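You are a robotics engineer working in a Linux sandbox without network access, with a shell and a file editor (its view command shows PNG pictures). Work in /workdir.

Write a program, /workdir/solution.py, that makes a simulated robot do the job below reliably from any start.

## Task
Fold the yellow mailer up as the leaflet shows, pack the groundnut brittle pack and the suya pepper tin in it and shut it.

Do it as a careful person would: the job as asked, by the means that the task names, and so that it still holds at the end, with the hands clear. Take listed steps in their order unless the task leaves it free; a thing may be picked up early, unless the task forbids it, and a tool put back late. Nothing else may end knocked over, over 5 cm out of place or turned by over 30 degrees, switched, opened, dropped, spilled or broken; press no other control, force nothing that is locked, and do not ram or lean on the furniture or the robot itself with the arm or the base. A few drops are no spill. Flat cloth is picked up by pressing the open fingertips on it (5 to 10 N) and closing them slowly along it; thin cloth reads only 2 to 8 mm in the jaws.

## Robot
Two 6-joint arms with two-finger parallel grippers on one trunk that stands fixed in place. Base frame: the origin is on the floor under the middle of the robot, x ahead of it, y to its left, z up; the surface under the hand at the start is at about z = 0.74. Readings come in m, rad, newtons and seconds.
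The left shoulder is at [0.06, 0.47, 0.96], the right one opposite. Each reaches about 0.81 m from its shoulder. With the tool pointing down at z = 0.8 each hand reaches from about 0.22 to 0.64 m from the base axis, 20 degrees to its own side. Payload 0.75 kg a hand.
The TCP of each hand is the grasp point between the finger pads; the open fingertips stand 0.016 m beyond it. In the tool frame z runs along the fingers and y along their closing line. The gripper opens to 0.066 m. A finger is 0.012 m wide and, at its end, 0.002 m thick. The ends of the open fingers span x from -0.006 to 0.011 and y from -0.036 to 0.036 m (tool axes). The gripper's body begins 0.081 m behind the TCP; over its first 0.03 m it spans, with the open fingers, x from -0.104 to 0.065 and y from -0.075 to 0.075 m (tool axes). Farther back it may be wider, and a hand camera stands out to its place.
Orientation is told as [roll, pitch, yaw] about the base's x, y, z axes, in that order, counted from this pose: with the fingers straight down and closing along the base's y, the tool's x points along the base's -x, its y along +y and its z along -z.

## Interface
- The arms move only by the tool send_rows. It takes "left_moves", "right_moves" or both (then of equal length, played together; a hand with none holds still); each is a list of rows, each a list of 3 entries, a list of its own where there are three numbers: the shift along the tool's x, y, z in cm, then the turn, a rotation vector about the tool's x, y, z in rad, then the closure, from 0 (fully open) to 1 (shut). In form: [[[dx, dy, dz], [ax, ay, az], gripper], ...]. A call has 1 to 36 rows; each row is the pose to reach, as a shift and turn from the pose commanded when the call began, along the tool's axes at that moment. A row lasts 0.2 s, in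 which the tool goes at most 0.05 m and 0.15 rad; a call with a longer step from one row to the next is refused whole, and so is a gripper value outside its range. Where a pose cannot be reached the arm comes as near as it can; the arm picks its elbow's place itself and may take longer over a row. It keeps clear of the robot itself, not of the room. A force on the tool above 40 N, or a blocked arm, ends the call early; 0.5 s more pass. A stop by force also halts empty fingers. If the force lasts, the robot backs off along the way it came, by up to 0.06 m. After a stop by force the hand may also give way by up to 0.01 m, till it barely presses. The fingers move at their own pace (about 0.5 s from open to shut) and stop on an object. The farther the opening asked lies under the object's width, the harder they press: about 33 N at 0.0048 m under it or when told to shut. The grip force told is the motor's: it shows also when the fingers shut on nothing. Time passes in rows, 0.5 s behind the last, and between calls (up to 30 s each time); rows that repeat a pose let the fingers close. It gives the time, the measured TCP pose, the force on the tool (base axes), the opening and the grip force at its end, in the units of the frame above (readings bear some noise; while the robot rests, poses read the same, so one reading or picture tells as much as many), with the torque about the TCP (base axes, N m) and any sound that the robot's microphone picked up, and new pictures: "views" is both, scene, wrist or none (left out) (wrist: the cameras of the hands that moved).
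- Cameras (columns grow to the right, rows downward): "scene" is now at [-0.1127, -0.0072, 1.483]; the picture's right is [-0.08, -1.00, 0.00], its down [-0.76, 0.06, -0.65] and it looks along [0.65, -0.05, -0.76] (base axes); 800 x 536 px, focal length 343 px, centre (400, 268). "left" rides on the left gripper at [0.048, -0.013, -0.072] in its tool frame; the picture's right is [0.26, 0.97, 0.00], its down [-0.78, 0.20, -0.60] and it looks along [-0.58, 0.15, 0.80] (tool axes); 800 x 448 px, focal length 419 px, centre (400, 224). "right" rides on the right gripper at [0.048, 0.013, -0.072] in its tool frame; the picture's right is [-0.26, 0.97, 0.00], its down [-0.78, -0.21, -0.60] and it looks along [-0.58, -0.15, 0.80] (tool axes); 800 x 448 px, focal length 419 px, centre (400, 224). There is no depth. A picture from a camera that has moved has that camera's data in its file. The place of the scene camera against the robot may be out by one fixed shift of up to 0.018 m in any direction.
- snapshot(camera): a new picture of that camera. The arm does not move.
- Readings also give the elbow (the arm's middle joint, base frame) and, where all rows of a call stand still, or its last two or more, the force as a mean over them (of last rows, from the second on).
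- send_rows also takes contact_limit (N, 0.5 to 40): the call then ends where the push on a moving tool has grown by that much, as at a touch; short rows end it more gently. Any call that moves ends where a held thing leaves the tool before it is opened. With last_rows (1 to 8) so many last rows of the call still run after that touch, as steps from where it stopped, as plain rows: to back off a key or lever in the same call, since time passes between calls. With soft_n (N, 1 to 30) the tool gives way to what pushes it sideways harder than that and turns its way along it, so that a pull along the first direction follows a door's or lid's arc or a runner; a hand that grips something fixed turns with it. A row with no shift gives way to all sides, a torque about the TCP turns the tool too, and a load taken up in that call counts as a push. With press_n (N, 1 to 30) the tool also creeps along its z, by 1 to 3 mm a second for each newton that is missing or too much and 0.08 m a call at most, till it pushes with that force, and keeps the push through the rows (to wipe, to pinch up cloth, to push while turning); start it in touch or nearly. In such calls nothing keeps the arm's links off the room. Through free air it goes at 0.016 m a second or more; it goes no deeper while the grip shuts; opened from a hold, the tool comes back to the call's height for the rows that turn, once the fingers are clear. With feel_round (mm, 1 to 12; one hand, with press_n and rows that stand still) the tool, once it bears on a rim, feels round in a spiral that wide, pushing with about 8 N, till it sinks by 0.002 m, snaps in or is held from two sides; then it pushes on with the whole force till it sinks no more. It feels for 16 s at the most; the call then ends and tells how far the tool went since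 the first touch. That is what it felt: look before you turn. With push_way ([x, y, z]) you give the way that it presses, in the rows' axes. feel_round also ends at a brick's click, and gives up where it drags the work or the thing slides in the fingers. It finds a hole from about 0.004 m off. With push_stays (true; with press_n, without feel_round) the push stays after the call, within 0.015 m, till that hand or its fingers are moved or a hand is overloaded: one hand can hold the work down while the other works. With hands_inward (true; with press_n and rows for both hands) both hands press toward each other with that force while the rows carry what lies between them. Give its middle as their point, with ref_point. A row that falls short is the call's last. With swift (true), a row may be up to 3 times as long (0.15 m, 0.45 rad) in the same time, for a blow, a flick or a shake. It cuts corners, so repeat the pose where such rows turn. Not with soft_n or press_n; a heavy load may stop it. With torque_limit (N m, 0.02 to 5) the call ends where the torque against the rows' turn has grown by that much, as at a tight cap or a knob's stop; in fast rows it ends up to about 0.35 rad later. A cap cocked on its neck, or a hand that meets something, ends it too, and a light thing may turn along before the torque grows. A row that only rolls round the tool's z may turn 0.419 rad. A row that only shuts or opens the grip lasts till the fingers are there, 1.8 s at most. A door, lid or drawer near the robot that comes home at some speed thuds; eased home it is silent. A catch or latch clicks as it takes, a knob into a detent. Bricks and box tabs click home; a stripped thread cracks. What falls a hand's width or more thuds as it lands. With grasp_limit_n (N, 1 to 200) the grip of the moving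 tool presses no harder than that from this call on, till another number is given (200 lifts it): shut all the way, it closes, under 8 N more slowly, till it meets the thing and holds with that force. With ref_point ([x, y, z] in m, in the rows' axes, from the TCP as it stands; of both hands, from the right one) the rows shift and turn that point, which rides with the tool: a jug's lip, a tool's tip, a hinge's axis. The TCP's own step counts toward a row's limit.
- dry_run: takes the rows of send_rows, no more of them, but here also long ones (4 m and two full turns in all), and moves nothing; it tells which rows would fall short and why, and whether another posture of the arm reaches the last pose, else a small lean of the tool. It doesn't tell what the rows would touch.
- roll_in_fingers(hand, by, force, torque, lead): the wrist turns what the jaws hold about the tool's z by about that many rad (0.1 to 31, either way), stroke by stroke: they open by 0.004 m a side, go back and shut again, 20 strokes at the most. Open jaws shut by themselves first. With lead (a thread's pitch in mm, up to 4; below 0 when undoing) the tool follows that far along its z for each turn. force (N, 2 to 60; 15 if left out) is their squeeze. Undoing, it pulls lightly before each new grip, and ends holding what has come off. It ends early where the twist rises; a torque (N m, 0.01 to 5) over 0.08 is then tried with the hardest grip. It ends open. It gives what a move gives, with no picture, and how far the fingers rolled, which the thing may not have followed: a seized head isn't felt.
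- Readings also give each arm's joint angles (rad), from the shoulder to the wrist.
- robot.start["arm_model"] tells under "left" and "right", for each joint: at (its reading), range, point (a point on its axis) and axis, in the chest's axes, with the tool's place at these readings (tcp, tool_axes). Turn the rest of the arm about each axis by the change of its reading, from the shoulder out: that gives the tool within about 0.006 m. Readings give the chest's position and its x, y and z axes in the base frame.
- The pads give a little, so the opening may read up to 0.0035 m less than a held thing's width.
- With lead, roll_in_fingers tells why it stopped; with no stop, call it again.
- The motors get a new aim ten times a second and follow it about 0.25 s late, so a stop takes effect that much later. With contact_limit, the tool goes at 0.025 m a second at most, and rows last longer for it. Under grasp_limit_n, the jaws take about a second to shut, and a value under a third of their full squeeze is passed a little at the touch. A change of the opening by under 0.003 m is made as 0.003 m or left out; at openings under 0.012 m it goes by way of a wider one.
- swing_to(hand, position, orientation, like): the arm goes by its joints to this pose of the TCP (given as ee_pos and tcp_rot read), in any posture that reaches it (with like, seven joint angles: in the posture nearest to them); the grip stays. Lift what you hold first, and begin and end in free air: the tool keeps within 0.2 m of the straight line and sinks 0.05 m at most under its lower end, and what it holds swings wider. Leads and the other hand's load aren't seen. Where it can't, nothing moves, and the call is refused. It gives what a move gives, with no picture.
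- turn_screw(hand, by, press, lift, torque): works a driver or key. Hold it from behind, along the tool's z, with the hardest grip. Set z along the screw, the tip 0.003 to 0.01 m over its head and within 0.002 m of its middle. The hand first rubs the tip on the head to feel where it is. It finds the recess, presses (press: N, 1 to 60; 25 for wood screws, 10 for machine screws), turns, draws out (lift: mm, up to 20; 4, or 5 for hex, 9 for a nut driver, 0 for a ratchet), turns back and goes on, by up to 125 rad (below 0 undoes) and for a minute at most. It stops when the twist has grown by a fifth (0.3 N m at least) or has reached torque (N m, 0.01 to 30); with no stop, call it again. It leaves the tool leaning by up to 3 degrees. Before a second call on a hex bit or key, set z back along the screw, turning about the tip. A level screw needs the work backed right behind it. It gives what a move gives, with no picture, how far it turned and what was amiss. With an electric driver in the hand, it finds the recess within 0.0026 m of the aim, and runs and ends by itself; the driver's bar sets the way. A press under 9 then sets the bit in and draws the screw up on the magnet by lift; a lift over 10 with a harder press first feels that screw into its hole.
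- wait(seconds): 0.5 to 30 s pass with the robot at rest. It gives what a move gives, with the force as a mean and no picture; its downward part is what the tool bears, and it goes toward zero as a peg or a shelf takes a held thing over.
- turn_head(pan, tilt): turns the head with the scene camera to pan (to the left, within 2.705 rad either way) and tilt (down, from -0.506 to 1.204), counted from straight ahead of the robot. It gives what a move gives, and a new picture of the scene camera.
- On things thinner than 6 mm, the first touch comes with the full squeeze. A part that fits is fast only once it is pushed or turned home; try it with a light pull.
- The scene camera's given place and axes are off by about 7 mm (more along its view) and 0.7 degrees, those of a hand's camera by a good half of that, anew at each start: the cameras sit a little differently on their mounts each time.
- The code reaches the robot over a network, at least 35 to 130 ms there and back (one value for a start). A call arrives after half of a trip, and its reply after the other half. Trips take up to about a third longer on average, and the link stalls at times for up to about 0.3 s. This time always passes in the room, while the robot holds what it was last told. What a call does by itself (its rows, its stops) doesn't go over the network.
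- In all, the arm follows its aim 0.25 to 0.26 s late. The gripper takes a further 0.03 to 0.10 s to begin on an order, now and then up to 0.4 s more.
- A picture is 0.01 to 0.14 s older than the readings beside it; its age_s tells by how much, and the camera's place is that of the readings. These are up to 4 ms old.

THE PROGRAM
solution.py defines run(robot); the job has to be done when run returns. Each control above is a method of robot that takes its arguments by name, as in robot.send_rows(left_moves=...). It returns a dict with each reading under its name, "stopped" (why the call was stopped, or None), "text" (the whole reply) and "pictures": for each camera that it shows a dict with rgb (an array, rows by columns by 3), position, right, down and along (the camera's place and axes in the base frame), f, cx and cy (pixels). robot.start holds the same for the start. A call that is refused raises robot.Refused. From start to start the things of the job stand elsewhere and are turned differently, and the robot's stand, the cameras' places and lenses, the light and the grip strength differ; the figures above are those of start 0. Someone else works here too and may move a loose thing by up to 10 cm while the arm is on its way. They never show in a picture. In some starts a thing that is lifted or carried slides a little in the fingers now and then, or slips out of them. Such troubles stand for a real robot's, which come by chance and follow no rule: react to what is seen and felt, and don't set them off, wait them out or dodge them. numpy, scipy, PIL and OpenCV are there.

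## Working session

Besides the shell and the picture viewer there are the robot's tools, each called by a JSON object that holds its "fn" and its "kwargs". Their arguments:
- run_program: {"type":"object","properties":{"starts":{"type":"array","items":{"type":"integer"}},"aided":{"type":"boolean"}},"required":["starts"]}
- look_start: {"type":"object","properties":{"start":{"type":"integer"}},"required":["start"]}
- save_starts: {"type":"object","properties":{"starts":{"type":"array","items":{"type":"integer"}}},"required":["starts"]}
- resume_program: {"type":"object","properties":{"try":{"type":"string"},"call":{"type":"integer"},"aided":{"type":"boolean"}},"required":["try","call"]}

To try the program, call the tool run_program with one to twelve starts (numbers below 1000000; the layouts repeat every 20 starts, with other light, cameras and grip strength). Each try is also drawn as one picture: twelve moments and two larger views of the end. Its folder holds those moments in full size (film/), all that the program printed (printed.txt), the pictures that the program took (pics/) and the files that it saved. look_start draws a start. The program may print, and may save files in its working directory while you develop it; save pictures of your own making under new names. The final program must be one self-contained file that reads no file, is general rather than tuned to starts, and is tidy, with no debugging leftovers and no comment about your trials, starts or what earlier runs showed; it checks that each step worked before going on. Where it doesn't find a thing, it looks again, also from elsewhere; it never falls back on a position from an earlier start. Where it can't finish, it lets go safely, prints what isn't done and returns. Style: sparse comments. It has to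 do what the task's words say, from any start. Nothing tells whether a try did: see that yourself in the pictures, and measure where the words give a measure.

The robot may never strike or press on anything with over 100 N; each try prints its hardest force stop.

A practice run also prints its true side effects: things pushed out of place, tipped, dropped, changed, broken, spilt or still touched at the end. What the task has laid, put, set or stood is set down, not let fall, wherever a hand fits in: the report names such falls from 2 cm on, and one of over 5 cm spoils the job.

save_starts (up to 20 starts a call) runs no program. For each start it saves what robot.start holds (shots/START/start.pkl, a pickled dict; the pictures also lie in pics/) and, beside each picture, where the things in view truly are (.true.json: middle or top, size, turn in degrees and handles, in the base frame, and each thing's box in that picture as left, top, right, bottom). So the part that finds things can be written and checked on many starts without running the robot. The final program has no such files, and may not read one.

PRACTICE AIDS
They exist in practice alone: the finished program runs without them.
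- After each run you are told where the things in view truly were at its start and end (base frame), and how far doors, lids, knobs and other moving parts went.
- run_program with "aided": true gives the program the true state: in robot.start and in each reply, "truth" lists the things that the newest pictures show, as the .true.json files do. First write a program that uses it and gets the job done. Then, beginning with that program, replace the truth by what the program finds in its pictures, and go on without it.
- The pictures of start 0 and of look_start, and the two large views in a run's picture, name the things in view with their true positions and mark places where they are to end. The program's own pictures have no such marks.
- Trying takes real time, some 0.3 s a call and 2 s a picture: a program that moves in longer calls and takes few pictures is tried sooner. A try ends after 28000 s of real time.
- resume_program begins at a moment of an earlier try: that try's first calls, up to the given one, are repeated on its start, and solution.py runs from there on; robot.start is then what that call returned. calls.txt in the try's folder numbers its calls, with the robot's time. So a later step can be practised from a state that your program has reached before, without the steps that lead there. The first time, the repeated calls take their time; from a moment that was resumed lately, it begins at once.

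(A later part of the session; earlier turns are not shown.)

{"fn": "resume_program", "kwargs": {"try": "064_start107", "call": 42, "aided": true}}

```text
start 107: the program ran to its end; ended at 197 s after 34 calls; force stops 0; side effects: none; picture: runs/066_start107/film.png
truly, at the start (base frame, m): yellow mailer middle [0.326, 0.051, 0.741], turned -53.0 degrees; groundnut brittle pack middle [0.649, -0.106, 0.749], turned 170.0 degrees; yellow mailer inside top [0.329, 0.054, 0.743], turned -53.0 degrees; suya pepper tin middle [0.467, 0.34, 0.749], turned -117.0 degrees; yellow mailer left back ear middle [0.324, 0.202, 0.741], turned to 0.0 degrees (shut 90.0, open 0.0); yellow mailer left lid wing middle [0.404, 0.25, 0.741], turned to 0.0 degrees (shut 90.0, open 0.0); yellow mailer back wall middle [0.399, 0.107, 0.741], turned to -0.0 degrees (shut 90.0, open 0.0); yellow mailer left outer wall middle [0.247, 0.155, 0.741], turned to -0.0 degrees (shut 90.0, open 0.0); yellow mailer lid middle [0.471, 0.161, 0.741], turned to -0.0 degrees (shut 90.0, open 0.0); yellow mailer left wall top middle [0.225, 0.184, 0.741], turned to 0.0 degrees (shut 90.0, open 0.0); yellow mailer left inner wall middle [0.204, 0.212, 0.741], turned to 0.0 degrees (shut 90.0, open 0.0); yellow mailer tuck flap middle [0.539, 0.213, 0.741], turned to -0.0 degrees (shut 90.0, open 0.0); yellow mailer right lid wing middle [0.538, 0.073, 0.741], turned to 0.0 degrees (shut 90.0, open 0.0); yellow mailer right back ear middle [0.471, 0.009, 0.741], turned to 0.0 degrees (shut 90.0, open 0.0); yellow mailer front wall middle [0.254, -0.004, 0.741], turned to 0.0 degrees (shut 90.0, open 0.0); yellow mailer right outer wall middle [0.406, -0.053, 0.741], turned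 to -0.0 degrees (shut 90.0, open 0.0)
truly, at the end (base frame, m): yellow mailer middle [0.354, -0.002, 0.742], turned -89.0 degrees; groundnut brittle pack middle [0.397, -0.458, 0.749], turned 109.0 degrees; yellow mailer inside top [0.358, -0.002, 0.743], turned -89.0 degrees; suya pepper tin middle [0.398, 0.459, 0.749], turned -107.0 degrees; yellow mailer right inner wall middle [0.358, -0.204, 0.742], turned to 0.1 degrees (shut 90.0, open 0.0); yellow mailer left inner wall middle [0.349, 0.2, 0.742], turned to -0.0 degrees (shut 90.0, open 0.0); yellow mailer right wall top middle [0.357, -0.168, 0.742], turned to 0.6 degrees (shut 90.0, open 0.0); yellow mailer left wall top middle [0.35, 0.165, 0.742], turned to 0.0 degrees (shut 90.0, open 0.0); yellow mailer right front ear middle [0.294, -0.124, 0.773], turned to -2.9 degrees (shut 90.0, open 0.0); yellow mailer left front ear middle [0.286, 0.118, 0.772], turned to -9.2 degrees (shut 90.0, open 0.0); yellow mailer right outer wall middle [0.357, -0.133, 0.742], turned to 0.0 degrees (shut 90.0, open 0.0); yellow mailer left outer wall middle [0.351, 0.129, 0.742], turned to 0.0 degrees (shut 90.0, open 0.0); yellow mailer left back ear middle [0.441, 0.122, 0.742], turned to 0.2 degrees (shut 90.0, open 0.0); yellow mailer right back ear middle [0.447, -0.121, 0.742], turned to 0.0 degrees (shut 90.0, open 0.0); yellow mailer left lid wing middle [0.533, 0.113, 0.742], turned to 0.2 degrees (shut 90.0, open 0.0); yellow mailer right lid wing middle [0.538, -0.109, 0.742], turned to 0.0 degrees (shut 90.0, open 0.0)
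truly, parts that move: yellow mailer left back ear turns from 90 (shut) to 0 (open) degrees: 0 at the start, 0 to 0.2 on the way, 0.2 at the end; yellow mailer left lid wing turns from 90 (shut) to 0 (open) degrees: 0 at the start, 0 to 0.2 on the way, 0.2 at the end; yellow mailer back wall turns from 90 (shut) to 0 (open) degrees: -0 at the start, -0 to 2.2 on the way, -0 at the end; yellow mailer left outer wall turns from 90 (shut) to 0 (open) degrees: -0 at the start, -0 to 0.4 on the way, 0 at the end; yellow mailer lid turns from 90 (shut) to 0 (open) degrees: -0 at the start, -0 to -0 on the way, 0 at the end; yellow mailer left wall top turns from 90 (shut) to 0 (open) degrees: 0 at the start, 0 to 0 on the way, 0 at the end; yellow mailer left inner wall turns from 90 (shut) to 0 (open) degrees: 0 at the start, 0 to 0 on the way, -0 at the end; yellow mailer tuck flap turns from 90 (shut) to 0 (open) degrees: -0 at the start, -0 to -0 on the way, 0 at the end
The mailer is folded, packed and shut.
```

```bash
cd /workdir && ./lg 066 220 | tail -17 | head -13; python3 - <<'E'
import cv2,glob,numpy as np
fs=sorted(glob.glob('/workdir/runs/066_start107/pics/*_scene.png')); print([f[-13:-10] for f in fs])
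f=fs[-3]; a=cv2.resize(cv2.imread(f)[170:330,320:500],None,fx=4,fy=4,interpolation=cv2.INTER_CUBIC)
r=cv2.imread(f.replace('scene','right')); l=cv2.imread(f.replace('scene','left'))
cv2.imwrite('/workdir/m1.png',np.hstack([a,cv2.resize(np.vstack([r,l]),(571,640))]))
E
```

```text
  look2 r0 q0.96 o0.97 (355 -3 -88) d(-0.4 1.0 0.0) 
65 pin:6 |R p(-15 71 12) e(-0 -3 0) F(7 -6 4) w0   
66 pin:7 |R p(-17 73 6) e(-2 -1 1) F(6 -5 21) w0   # M(353 -2 742)y-89 t0 
67 crease_front_wall:8 |L p(-25 -130 25) e(-1 -1 0) F(2 0 3) w0  DECK left 14  
68 crease_front_wall:11 |L p(-27 -45 51) e(-3 6 0) F(8 -0 -2) w0 |R p(-16 74 6) e(-1 0 1) F(7 -5 20) w0   # M(353 -2 744)y-89 t2 F=110 B=2 
   T [[0.15, 0.17, 0.08], [0.19, -0.1, -0.17]]
69 crease_front_wall:11 |L p(-26 -30 43) e(-2 2 -3) F(-7 -7 2) w0 |R p(-16 74 5) e(-1 -0 1) F(9 -5 20) w0   # F=128 rfe=1 
   T [[-0.17, -0.06, -0.08], [0.18, -0.1, -0.2]]
70 crease_front_wall:11 |L p(-25 -25 34) e(-1 -4 -3) F(-8 -10 7) w0 |R p(-16 74 6) e(-1 0 1) F(-1 4 19) w0   # M(353 -2 741)y-89 t0 F=138 B=0 lfe=-2 rfe=-2 
   T [[0.24, 0.11, 0.02], [-0.02, 0.14, 0.17]]
71 crease_front_wall:11 |L p(-16 -23 31) e(8 -9 4) F(-5 -7 12) w0 |R p(-17 74 6) e(-2 0 1) F(5 -5 19) w0   # F=141 lfe=-8 rfe=-8 
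   T [[0.18, 0.03, 0.03], [0.14, -0.02, -0.08]]
snap # M(354 -2 741)y-89 t0 F=146 lfe=-22 rfe=-22 
['058', '059', '066', '070', '082', '083', '087', '088', '089', '090', '093', '096']
```

View /workdir/m1.png

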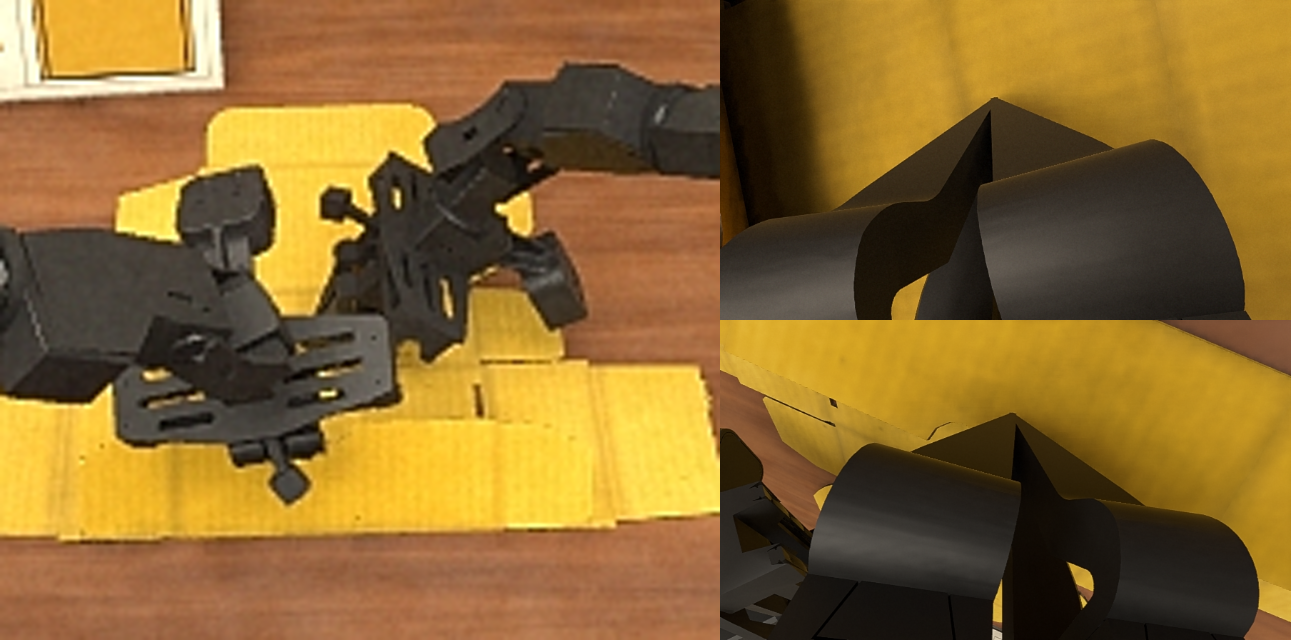

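```bash
cd /workdir && grep -ih "hardest\|force stop" runs/064_start10[257]/printed.txt | cut -c1-200; python3 mk.py 0 8
```

```text
1884 lines
```

{"fn": "run_program", "kwargs": {"starts": [101,103,105,107], "aided": true}}

```text
start 101: the program ran to its end; ended at 614 s after 234 calls; force stops 0; side effects: none; picture: runs/067_start101/film.png
truly, at the start (base frame, m): yellow mailer middle [0.319, 0.087, 0.741], turned -100.0 degrees; groundnut brittle pack middle [0.526, -0.193, 0.749], turned -97.0 degrees; yellow mailer inside top [0.323, 0.086, 0.743], turned -100.0 degrees; suya pepper tin middle [0.56, 0.285, 0.749], turned 7.0 degrees; yellow mailer right back ear middle [0.387, -0.048, 0.741], turned to 0.0 degrees (shut 90.0, open 0.0); yellow mailer right outer wall middle [0.297, -0.042, 0.741], turned to -0.0 degrees (shut 90.0, open 0.0); yellow mailer right wall top middle [0.291, -0.078, 0.741], turned to 0.0 degrees (shut 90.0, open 0.0); yellow mailer right inner wall middle [0.285, -0.113, 0.741], turned to 0.0 degrees (shut 90.0, open 0.0); yellow mailer left inner wall middle [0.353, 0.286, 0.741], turned to 0.0 degrees (shut 90.0, open 0.0); yellow mailer right lid wing middle [0.48, -0.053, 0.741], turned to 0.0 degrees (shut 90.0, open 0.0); yellow mailer left back ear middle [0.428, 0.191, 0.741], turned to 0.0 degrees (shut 90.0, open 0.0); yellow mailer right front ear middle [0.21, -0.018, 0.741], turned to -0.0 degrees (shut 90.0, open 0.0); yellow mailer left wall top middle [0.347, 0.251, 0.741], turned to 0.0 degrees (shut 90.0, open 0.0); yellow mailer back wall middle [0.409, 0.071, 0.741], turned to -0.0 degrees (shut 90.0, open 0.0); yellow mailer left outer wall middle [0.341, 0.216, 0.741],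 turned to -0.0 degrees (shut 90.0, open 0.0); yellow mailer left lid wing middle [0.517, 0.166, 0.741], turned to 0.0 degrees (shut 90.0, open 0.0)
truly, at the end (base frame, m): yellow mailer middle [0.391, -0.005, 0.775], turned -113.0 degrees; groundnut brittle pack middle [0.394, -0.458, 0.749], turned -97.0 degrees; yellow mailer inside top [0.395, -0.006, 0.774], turned -113.0 degrees; suya pepper tin middle [0.391, 0.454, 0.749], turned 38.0 degrees; yellow mailer right inner wall middle [0.312, -0.191, 0.775], turned to 0.0 degrees (shut 90.0, open 0.0); yellow mailer right wall top middle [0.326, -0.158, 0.775], turned to -0.0 degrees (shut 90.0, open 0.0); yellow mailer right outer wall middle [0.34, -0.125, 0.775], turned to 0.1 degrees (shut 90.0, open 0.0); yellow mailer left inner wall middle [0.471, 0.181, 0.775], turned to 0.7 degrees (shut 90.0, open 0.0); yellow mailer right front ear middle [0.344, -0.088, 0.822], turned to 90.6 degrees (shut 90.0, open 0.0); yellow mailer left wall top middle [0.457, 0.149, 0.775], turned to 0.5 degrees (shut 90.0, open 0.0); yellow mailer right back ear middle [0.424, -0.122, 0.773], turned to 88.8 degrees (shut 90.0, open 0.0); yellow mailer left front ear middle [0.418, 0.086, 0.822], turned to 92.9 degrees (shut 90.0, open 0.0); yellow mailer left outer wall middle [0.442, 0.116, 0.775], turned to 0.0 degrees (shut 90.0, open 0.0); yellow mailer right lid wing middle [0.506, -0.174, 0.749], turned to 0.0 degrees (shut 90.0, open 0.0); yellow mailer front wall middle [0.36, 0.008, 0.835], turned to 85.6 degrees (shut 90.0, open 0.0); yellow mailer left back ear middle [0.498, 0.053, 0.773], turned to 90.1 degrees (shut 90.0, open 0.0)
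truly, parts that move: yellow mailer right back ear turns from 90 (shut) to 0 (open) degrees: 0 at the start, 0 to 169.7 on the way, 88.8 at the end; yellow mailer right outer wall turns from 90 (shut) to 0 (open) degrees: -0 at the start, -0 to 0.1 on the way, 0.1 at the end; yellow mailer right wall top turns from 90 (shut) to 0 (open) degrees: 0 at the start, 0 to 0.8 on the way, -0 at the end; yellow mailer right inner wall turns from 90 (shut) to 0 (open) degrees: 0 at the start, 0 to 0.1 on the way, 0 at the end; yellow mailer left inner wall turns from 90 (shut) to 0 (open) degrees: 0 at the start, -0.2 to 9.7 on the way, 0.7 at the end; yellow mailer right lid wing turns from 90 (shut) to 0 (open) degrees: 0 at the start, 0 to 0 on the way, 0 at the end; yellow mailer left back ear turns from 90 (shut) to 0 (open) degrees: 0 at the start, 0 to 172 on the way, 90.1 at the end; yellow mailer right front ear turns from 90 (shut) to 0 (open) degrees: -0 at the start, -37.4 to 170.8 on the way, 90.6 at the end
Could not raise the back wall and roll one side in: the mailer is not to be made out. Not done: raise the back wall and roll one side in; roll the other side in; pack the goods; fold the lid's wings and flap and shut it.

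start 103: the program ran to its end; ended at 504 s after 191 calls; force stops 0; side effects: none; picture: runs/067_start103/film.png
truly, at the start (base frame, m): yellow mailer middle [0.324, -0.098, 0.741], turned -61.0 degrees; groundnut brittle pack middle [0.546, -0.266, 0.749], turned 15.0 degrees; yellow mailer inside top [0.327, -0.096, 0.743], turned -61.0 degrees; suya pepper tin middle [0.509, 0.209, 0.749], turned -52.0 degrees; yellow mailer left back ear middle [0.344, 0.052, 0.741], turned to 0.0 degrees (shut 90.0, open 0.0); yellow mailer left outer wall middle [0.26, 0.017, 0.741], turned to -0.0 degrees (shut 90.0, open 0.0); yellow mailer left lid wing middle [0.429, 0.088, 0.741], turned to 0.0 degrees (shut 90.0, open 0.0); yellow mailer left wall top middle [0.243, 0.049, 0.741], turned to 0.0 degrees (shut 90.0, open 0.0); yellow mailer back wall middle [0.404, -0.053, 0.741], turned to -0.0 degrees (shut 90.0, open 0.0); yellow mailer left inner wall middle [0.226, 0.079, 0.741], turned to 0.0 degrees (shut 90.0, open 0.0); yellow mailer lid middle [0.482, -0.01, 0.741], turned to -0.0 degrees (shut 90.0, open 0.0); yellow mailer right inner wall middle [0.421, -0.275, 0.741], turned to 0.0 degrees (shut 90.0, open 0.0); yellow mailer right wall top middle [0.404, -0.244, 0.741], turned to 0.0 degrees (shut 90.0, open 0.0); yellow mailer right outer wall middle [0.387, -0.212, 0.741], turned to -0.0 degrees (shut 90.0, open 0.0); yellow mailer front wall middle [0.244, -0.142, 0.741], turned to 0.0 degrees (shut 90.0, open 0.0); yellow mailer right front ear middle [0.303, -0.247, 0.741], turned to -0.0 degrees (shut 90.0, open 0.0)
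truly, at the end (base frame, m): yellow mailer middle [0.351, 0.008, 0.774], turned -97.0 degrees; groundnut brittle pack middle [0.4, -0.448, 0.749], turned 18.0 degrees; yellow mailer inside top [0.355, 0.007, 0.773], turned -97.0 degrees; suya pepper tin middle [0.385, 0.461, 0.749], turned -42.0 degrees; yellow mailer right inner wall middle [0.327, -0.193, 0.774], turned to 0.0 degrees (shut 90.0, open 0.0); yellow mailer left inner wall middle [0.375, 0.209, 0.774], turned to -0.1 degrees (shut 90.0, open 0.0); yellow mailer right wall top middle [0.331, -0.158, 0.774], turned to -0.0 degrees (shut 90.0, open 0.0); yellow mailer left wall top middle [0.37, 0.174, 0.774], turned to -0.4 degrees (shut 90.0, open 0.0); yellow mailer right outer wall middle [0.335, -0.122, 0.774], turned to 0.1 degrees (shut 90.0, open 0.0); yellow mailer left outer wall middle [0.366, 0.138, 0.774], turned to 0.3 degrees (shut 90.0, open 0.0); yellow mailer left front ear middle [0.35, 0.102, 0.821], turned to 93.1 degrees (shut 90.0, open 0.0); yellow mailer right front ear middle [0.328, -0.085, 0.821], turned to 90.9 degrees (shut 90.0, open 0.0); yellow mailer right back ear middle [0.415, -0.097, 0.773], turned to 86.7 degrees (shut 90.0, open 0.0); yellow mailer left back ear middle [0.438, 0.095, 0.773], turned to 86.9 degrees (shut 90.0, open 0.0); yellow mailer right lid wing middle [0.508, -0.123, 0.75], turned to 0.1 degrees (shut 90.0, open 0.0); yellow mailer front wall middle [0.316, 0.012, 0.834], turned to 84.9 degrees (shut 90.0, open 0.0)
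truly, parts that move: yellow mailer left back ear turns from 90 (shut) to 0 (open) degrees: 0 at the start, 0 to 166.1 on the way, 86.9 at the end; yellow mailer left outer wall turns from 90 (shut) to 0 (open) degrees: -0 at the start, -0 to 9 on the way, 0.3 at the end; yellow mailer left lid wing turns from 90 (shut) to 0 (open) degrees: 0 at the start, 0 to 0.2 on the way, 0.2 at the end; yellow mailer left wall top turns from 90 (shut) to 0 (open) degrees: 0 at the start, -0.4 to 10.7 on the way, -0.4 at the end; yellow mailer back wall turns from 90 (shut) to 0 (open) degrees: -0 at the start, -0 to 92.3 on the way, 42.1 at the end; yellow mailer left inner wall turns from 90 (shut) to 0 (open) degrees: 0 at the start, -0.3 to 10.1 on the way, -0.1 at the end; yellow mailer lid turns from 90 (shut) to 0 (open) degrees: -0 at the start, -35.2 to -0 on the way, -13.1 at the end; yellow mailer right inner wall turns from 90 (shut) to 0 (open) degrees: 0 at the start, 0 to 0.1 on the way, 0 at the end
Could not raise the back wall and roll one side in: the mailer is not to be made out. Not done: raise the back wall and roll one side in; roll the other side in; pack the goods; fold the lid's wings and flap and shut it.

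start 105: the program ran to its end; ended at 532 s after 203 calls; force stops 0; side effects: none; picture: runs/067_start105/film.png
truly, at the start (base frame, m): yellow mailer middle [0.396, -0.092, 0.741], turned -130.0 degrees; groundnut brittle pack middle [0.464, -0.383, 0.749], turned 91.0 degrees; yellow mailer inside top [0.399, -0.095, 0.743], turned -130.0 degrees; suya pepper tin middle [0.417, 0.206, 0.749], turned 48.0 degrees; yellow mailer right lid wing middle [0.464, -0.294, 0.741], turned to 0.0 degrees (shut 90.0, open 0.0); yellow mailer right back ear middle [0.387, -0.243, 0.741], turned to 0.0 degrees (shut 90.0, open 0.0); yellow mailer lid middle [0.535, -0.209, 0.741], turned to -0.0 degrees (shut 90.0, open 0.0); yellow mailer back wall middle [0.466, -0.151, 0.741], turned to -0.0 degrees (shut 90.0, open 0.0); yellow mailer left front ear middle [0.405, 0.059, 0.741], turned to -0.0 degrees (shut 90.0, open 0.0); yellow mailer tuck flap middle [0.601, -0.264, 0.741], turned to -0.0 degrees (shut 90.0, open 0.0); yellow mailer front wall middle [0.326, -0.034, 0.741], turned to 0.0 degrees (shut 90.0, open 0.0); yellow mailer right outer wall middle [0.312, -0.193, 0.741], turned to -0.0 degrees (shut 90.0, open 0.0); yellow mailer right wall top middle [0.289, -0.22, 0.741], turned to 0.0 degrees (shut 90.0, open 0.0); yellow mailer left outer wall middle [0.48, 0.008, 0.741], turned to -0.0 degrees (shut 90.0, open 0.0); yellow mailer right inner wall middle [0.266, -0.247, 0.741], turned to 0.0 degrees (shut 90.0, open 0.0); yellow mailer left wall top middle [0.503, 0.036, 0.741], turned to 0.0 degrees (shut 90.0, open 0.0)
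truly, at the end (base frame, m): yellow mailer middle [0.391, -0.005, 0.773], turned -107.0 degrees; groundnut brittle pack middle [0.4, -0.46, 0.749], turned 92.0 degrees; yellow mailer inside top [0.395, -0.006, 0.772], turned -107.0 degrees; suya pepper tin middle [0.404, 0.455, 0.749], turned 58.0 degrees; yellow mailer right inner wall middle [0.332, -0.199, 0.773], turned to 0.0 degrees (shut 90.0, open 0.0); yellow mailer right wall top middle [0.342, -0.165, 0.773], turned to -0.0 degrees (shut 90.0, open 0.0); yellow mailer left inner wall middle [0.449, 0.188, 0.774], turned to 0.3 degrees (shut 90.0, open 0.0); yellow mailer left wall top middle [0.439, 0.155, 0.773], turned to 0.1 degrees (shut 90.0, open 0.0); yellow mailer right outer wall middle [0.353, -0.13, 0.773], turned to 0.1 degrees (shut 90.0, open 0.0); yellow mailer right front ear middle [0.351, -0.091, 0.822], turned to 92.1 degrees (shut 90.0, open 0.0); yellow mailer left front ear middle [0.405, 0.089, 0.822], turned to 91.2 degrees (shut 90.0, open 0.0); yellow mailer left outer wall middle [0.428, 0.12, 0.773], turned to 0.3 degrees (shut 90.0, open 0.0); yellow mailer right back ear middle [0.436, -0.12, 0.773], turned to 85.1 degrees (shut 90.0, open 0.0); yellow mailer right lid wing middle [0.523, -0.161, 0.749], turned to 0.0 degrees (shut 90.0, open 0.0); yellow mailer front wall middle [0.355, 0.006, 0.834], turned to 82.8 degrees (shut 90.0, open 0.0); yellow mailer left back ear middle [0.491, 0.064, 0.773], turned to 90.1 degrees (shut 90.0, open 0.0)
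truly, parts that move: yellow mailer right lid wing turns from 90 (shut) to 0 (open) degrees: 0 at the start, 0 to 0 on the way, 0 at the end; yellow mailer right back ear turns from 90 (shut) to 0 (open) degrees: 0 at the start, 0 to 162.7 on the way, 85.1 at the end; yellow mailer lid turns from 90 (shut) to 0 (open) degrees: -0 at the start, -34.9 to -0 on the way, -12.7 at the end; yellow mailer back wall turns from 90 (shut) to 0 (open) degrees: -0 at the start, -0 to 92.3 on the way, 41.2 at the end; yellow mailer left front ear turns from 90 (shut) to 0 (open) degrees: -0 at the start, -21.2 to 169.7 on the way, 91.2 at the end; yellow mailer tuck flap turns from 90 (shut) to 0 (open) degrees: -0 at the start, -3.8 to -0 on the way, -1.5 at the end; yellow mailer front wall turns from 90 (shut) to 0 (open) degrees: 0 at the start, 0 to 145.6 on the way, 82.8 at the end; yellow mailer right outer wall turns from 90 (shut) to 0 (open) degrees: -0 at the start, -0 to 0.1 on the way, 0.1 at the end
Could not raise the back wall and roll one side in: the mailer is not to be made out. Not done: raise the back wall and roll one side in; roll the other side in; pack the goods; fold the lid's wings and flap and shut it.

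start 107: the program ran to its end; ended at 536 s after 219 calls; force stops 0; side effects: none; picture: runs/067_start107/film.png
truly, at the start (base frame, m): yellow mailer middle [0.326, 0.051, 0.741], turned -53.0 degrees; groundnut brittle pack middle [0.649, -0.106, 0.749], turned 170.0 degrees; yellow mailer inside top [0.329, 0.054, 0.743], turned -53.0 degrees; suya pepper tin middle [0.467, 0.34, 0.749], turned -117.0 degrees; yellow mailer left back ear middle [0.324, 0.202, 0.741], turned to 0.0 degrees (shut 90.0, open 0.0); yellow mailer left lid wing middle [0.404, 0.25, 0.741], turned to 0.0 degrees (shut 90.0, open 0.0); yellow mailer back wall middle [0.399, 0.107, 0.741], turned to -0.0 degrees (shut 90.0, open 0.0); yellow mailer left outer wall middle [0.247, 0.155, 0.741], turned to -0.0 degrees (shut 90.0, open 0.0); yellow mailer lid middle [0.471, 0.161, 0.741], turned to -0.0 degrees (shut 90.0, open 0.0); yellow mailer left wall top middle [0.225, 0.184, 0.741], turned to 0.0 degrees (shut 90.0, open 0.0); yellow mailer left inner wall middle [0.204, 0.212, 0.741], turned to 0.0 degrees (shut 90.0, open 0.0); yellow mailer tuck flap middle [0.539, 0.213, 0.741], turned to -0.0 degrees (shut 90.0, open 0.0); yellow mailer right lid wing middle [0.538, 0.073, 0.741], turned to 0.0 degrees (shut 90.0, open 0.0); yellow mailer right back ear middle [0.471, 0.009, 0.741], turned to 0.0 degrees (shut 90.0, open 0.0); yellow mailer front wall middle [0.254, -0.004, 0.741], turned to 0.0 degrees (shut 90.0, open 0.0); yellow mailer right outer wall middle [0.406, -0.053, 0.741], turned to -0.0 degrees (shut 90.0, open 0.0)
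truly, at the end (base frame, m): yellow mailer middle [0.423, 0.067, 0.742], turned -66.0 degrees; groundnut brittle pack middle [0.396, -0.457, 0.749], turned 109.0 degrees; yellow mailer inside top [0.426, 0.069, 0.743], turned -66.0 degrees; suya pepper tin middle [0.398, 0.459, 0.749], turned -107.0 degrees; yellow mailer left inner wall middle [0.341, 0.252, 0.742], turned to -0.0 degrees (shut 90.0, open 0.0); yellow mailer left wall top middle [0.356, 0.22, 0.742], turned to 0.0 degrees (shut 90.0, open 0.0); yellow mailer left back ear middle [0.443, 0.182, 0.782], turned to 86.2 degrees (shut 90.0, open 0.0); yellow mailer left outer wall middle [0.37, 0.187, 0.742], turned to 0.0 degrees (shut 90.0, open 0.0); yellow mailer left lid wing middle [0.523, 0.233, 0.813], turned to 0.2 degrees (shut 90.0, open 0.0); yellow mailer left front ear middle [0.353, 0.14, 0.774], turned to 91.0 degrees (shut 90.0, open 0.0); yellow mailer front wall middle [0.367, 0.042, 0.774], turned to 86.6 degrees (shut 90.0, open 0.0); yellow mailer lid middle [0.567, 0.131, 0.812], turned to -13.2 degrees (shut 90.0, open 0.0); yellow mailer back wall middle [0.499, 0.101, 0.763], turned to 41.7 degrees (shut 90.0, open 0.0); yellow mailer right inner wall middle [0.504, -0.118, 0.742], turned to 0.0 degrees (shut 90.0, open 0.0); yellow mailer right wall top middle [0.49, -0.086, 0.742], turned to 0.4 degrees (shut 90.0, open 0.0); yellow mailer right front ear middle [0.429, -0.033, 0.774], turned to 91.2 degrees (shut 90.0, open 0.0)
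truly, parts that move: yellow mailer left back ear turns from 90 (shut) to 0 (open) degrees: 0 at the start, 0 to 165.1 on the way, 86.2 at the end; yellow mailer left lid wing turns from 90 (shut) to 0 (open) degrees: 0 at the start, 0 to 0.2 on the way, 0.2 at the end; yellow mailer back wall turns from 90 (shut) to 0 (open) degrees: -0 at the start, -0 to 92.3 on the way, 41.7 at the end; yellow mailer left outer wall turns from 90 (shut) to 0 (open) degrees: -0 at the start, -0 to 0.1 on the way, 0 at the end; yellow mailer lid turns from 90 (shut) to 0 (open) degrees: -0 at the start, -35 to -0 on the way, -13.2 at the end; yellow mailer left wall top turns from 90 (shut) to 0 (open) degrees: 0 at the start, 0 to 0.1 on the way, 0 at the end; yellow mailer left inner wall turns from 90 (shut) to 0 (open) degrees: 0 at the start, 0 to 0 on the way, -0 at the end; yellow mailer tuck flap turns from 90 (shut) to 0 (open) degrees: -0 at the start, -3.7 to -0 on the way, -1.4 at the end
Could not raise the back wall and roll one side in: it did not work in 3 tries. Not done: raise the back wall and roll one side in; roll the other side in; pack the goods; fold the lid's wings and flap and shut it.
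```

```bash
cd /workdir && for s in 101 107; do echo "== $s"; ./lg 067_start$s 170 | sed -n '/checkpoint flap/,$p' | head -32 | sed 's/ w66 *//'; done
```

```text
== 101
== checkpoint flap_left call 151 t 408.4 clicks 0
152 catch_edge:5 |L p(-238 1 8) e(1 1 0) F(1 1 3)
153 catch_edge:6 |L p(-237 2 1) e(-5 2 1) F(-11 -4 15)
154 pry_side:8 |L p(-223 -3 40) e(3 -3 -2) F(-4 0 -5)# M(347 -3 741)y-90 t0 lo=8 lt=10 li=10 
snap 
156 pry_side:10 |L p(-250 -3 41) e(2 -3 1) F(4 5 -3)# M(347 -3 741)y-91 t0 lo=0 lt=0 li=0 
  look2 r0 q0.91 o0.93 (353 -1 -91) d(-0.7 1.4 0.1) li=-3/-0 lo=-2/0
157 catch_edge:5 |L p(-239 -2 9) e(1 -2 1) F(-3 -3 2)
158 catch_edge:6 |L p(-237 -0 1) e(-5 -0 1) F(-10 -4 14)# M(347 -3 742)y-91 t0 
159 pry_side:8 |L p(-217 -4 40) e(9 -4 -2) F(0 -0 -5)# M(347 -4 741)y-90 t0 rbe=90 lt=1 li=1 
snap 
161 pry_side:10 |L p(-251 -0 40) e(1 -0 -0) F(4 5 -3)
  look2 r0 q0.92 o0.93 (353 -2 -91) d(-1.1 1.2 -0.8) li=-1/1 lo=-2/0
162 catch_edge:5 |L p(-236 -0 8) e(3 -0 0) F(-3 -4 2)
163 catch_edge:6 |L p(-231 0 0) e(1 0 0) F(-8 -3 7)
164 pry_side:8 |L p(-223 -1 42) e(3 -1 0) F(-2 2 -6)# M(347 -4 742)y-90 t0 lo=12 lt=8 li=7 
snap 
166 pry_side:10 |L p(-252 -2 40) e(0 -2 0) F(4 5 -3)# lo=0 lt=0 li=0 
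  look2 r0 q0.92 o0.93 (353 -2 -90) d(-0.9 0.9 -0.5) li=-3/-0 lo=-2/0
167 catch_edge:5 |L p(-241 -1 7) e(-2 -1 -1) F(-3 -4 2)# M(347 -4 741)y-90 t0 
168 catch_edge:6 |L p(-239 0 1) e(-7 0 1) F(-15 -8 16)# M(347 -4 742)y-90 t0 
169 pry_side:8 |L p(-218 -3 43) e(8 -3 1) F(0 -0 -4)# M(346 -4 741)y-90 t0 li=1 
snap 
171 pry_side:10 |L p(-252 0 39) e(0 0 -1) F(4 6 -4)
  look2 r0 q0.91 o0.93 (353 -3 -90) d(-0.3 1.5 -0.3) li=-1/1 lo=-2/-0
STOPPED the side flap does not come up
172 withdraw:5 |L p(-253 1 39) e(0 0 -1) F(4 5 -3)
173 withdraw:9 |L p(-261 2 151) e(0 0 1) F(1 1 -5)
174 withdraw:12 |L p(-332 -24 184) e(1 -0 -6) F(3 6 -1)
175 withdraw:5 |R p(94 19 31) e(1 -2 -1) F(-1 -0 2) w26   # M(344 -4 756)y-90 t14 B=42 lid=-12 rbe=89 
176 withdraw:9 |R p(91 -5 151) e(-2 1 1) F(-0 0 -4) w26   # M(341 0 774)y-96 t33 F=85 
177 withdraw:12 |R p(327 -21 184) e(-1 1 -6) F(-3 6 -0) w26   
== 107
== checkpoint flap_right call 139 t 385.4 clicks 0
140 catch_edge:5 |R p(241 -1 7) e(2 -1 -1) F(-1 2 3)
141 catch_edge:6 |R p(240 -1 0) e(8 -1 0) F(15 -8 14)
142 pry_side:8 |R p(223 -3 42) e(-3 -3 -0) F(4 -2 -5)# ro=9 rt=10 ri=9 
snap 
144 pry_side:10 |R p(252 0 41) e(0 0 1) F(-5 5 -4)# ro=0 rt=0 ri=0 
  look2 r0 q0.93 o0.90 (364 2 -89) d(0.3 1.9 -0.4) ri=-4/-0 ro=-3/0
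145 catch_edge:5 |R p(240 -0 9) e(1 -0 1) F(2 -5 2)
146 catch_edge:6 |R p(240 -0 0) e(8 -0 0) F(14 -7 14)
147 pry_side:8 |R p(220 -4 42) e(-6 -4 0) F(1 -1 -4)# M(360 3 741)y-89 t0 
snap 
149 pry_side:10 |R p(252 1 40) e(0 1 0) F(-4 7 -2)
  look2 r0 q0.92 o0.90 (364 2 -89) d(0.7 1.4 -0.7) ri=-3/-0 ro=-3/0
150 catch_edge:5 |R p(239 -0 8) e(-0 -0 0) F(4 -4 2)
151 catch_edge:6 |R p(239 -1 0) e(6 -1 0) F(13 -8 14)
152 pry_side:8 |R p(218 -2 43) e(-8 -2 1) F(0 -1 -5)# M(359 3 741)y-90 t0 
snap 
154 pry_side:10 |R p(252 1 40) e(-0 1 -0) F(-4 5 -4)
  look2 r0 q0.92 o0.90 (364 3 -89) d(0.4 2.1 0.0) ri=-2/-0 ro=-3/0
155 catch_edge:5 |R p(240 -2 8) e(0 -2 0) F(3 -5 2)
156 catch_edge:6 |R p(238 -0 1) e(6 -0 1) F(13 -8 14)
157 pry_side:8 |R p(218 -3 42) e(-8 -3 0) F(2 -0 -6)# lbe=91 
snap 
159 pry_side:10 |R p(252 1 40) e(0 1 0) F(-5 6 -3)# lid=-14 
  look2 r0 q0.93 o0.90 (363 3 -89) d(-0.0 1.6 -0.2) ri=-4/-0 ro=-3/0
STOPPED the side flap does not come up
160 withdraw:5 |R p(252 2 41) e(-0 0 1) F(-4 6 -3)
161 withdraw:9 |R p(261 2 150) e(-0 -0 0) F(-0 1 -5)
162 withdraw:12 |R p(331 -36 184) e(-2 -0 -6) F(-2 6 -1)# tuck=-1 
163 withdraw:5 |L p(-95 21 30) e(-1 -0 -2) F(2 1 2) w27   # M(358 3 757)y-90 t15 F=86 B=42 lid=-13 lbe=87 
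164 withdraw:9 |L p(-92 -8 151) e(1 -2 1) F(-0 1 -4) w27   # M(355 -1 774)y-85 t33 F=82 lbe=86 
165 withdraw:12 |L p(-327 -30 184) e(0 0 -6) F(3 6 -1) w27   
```

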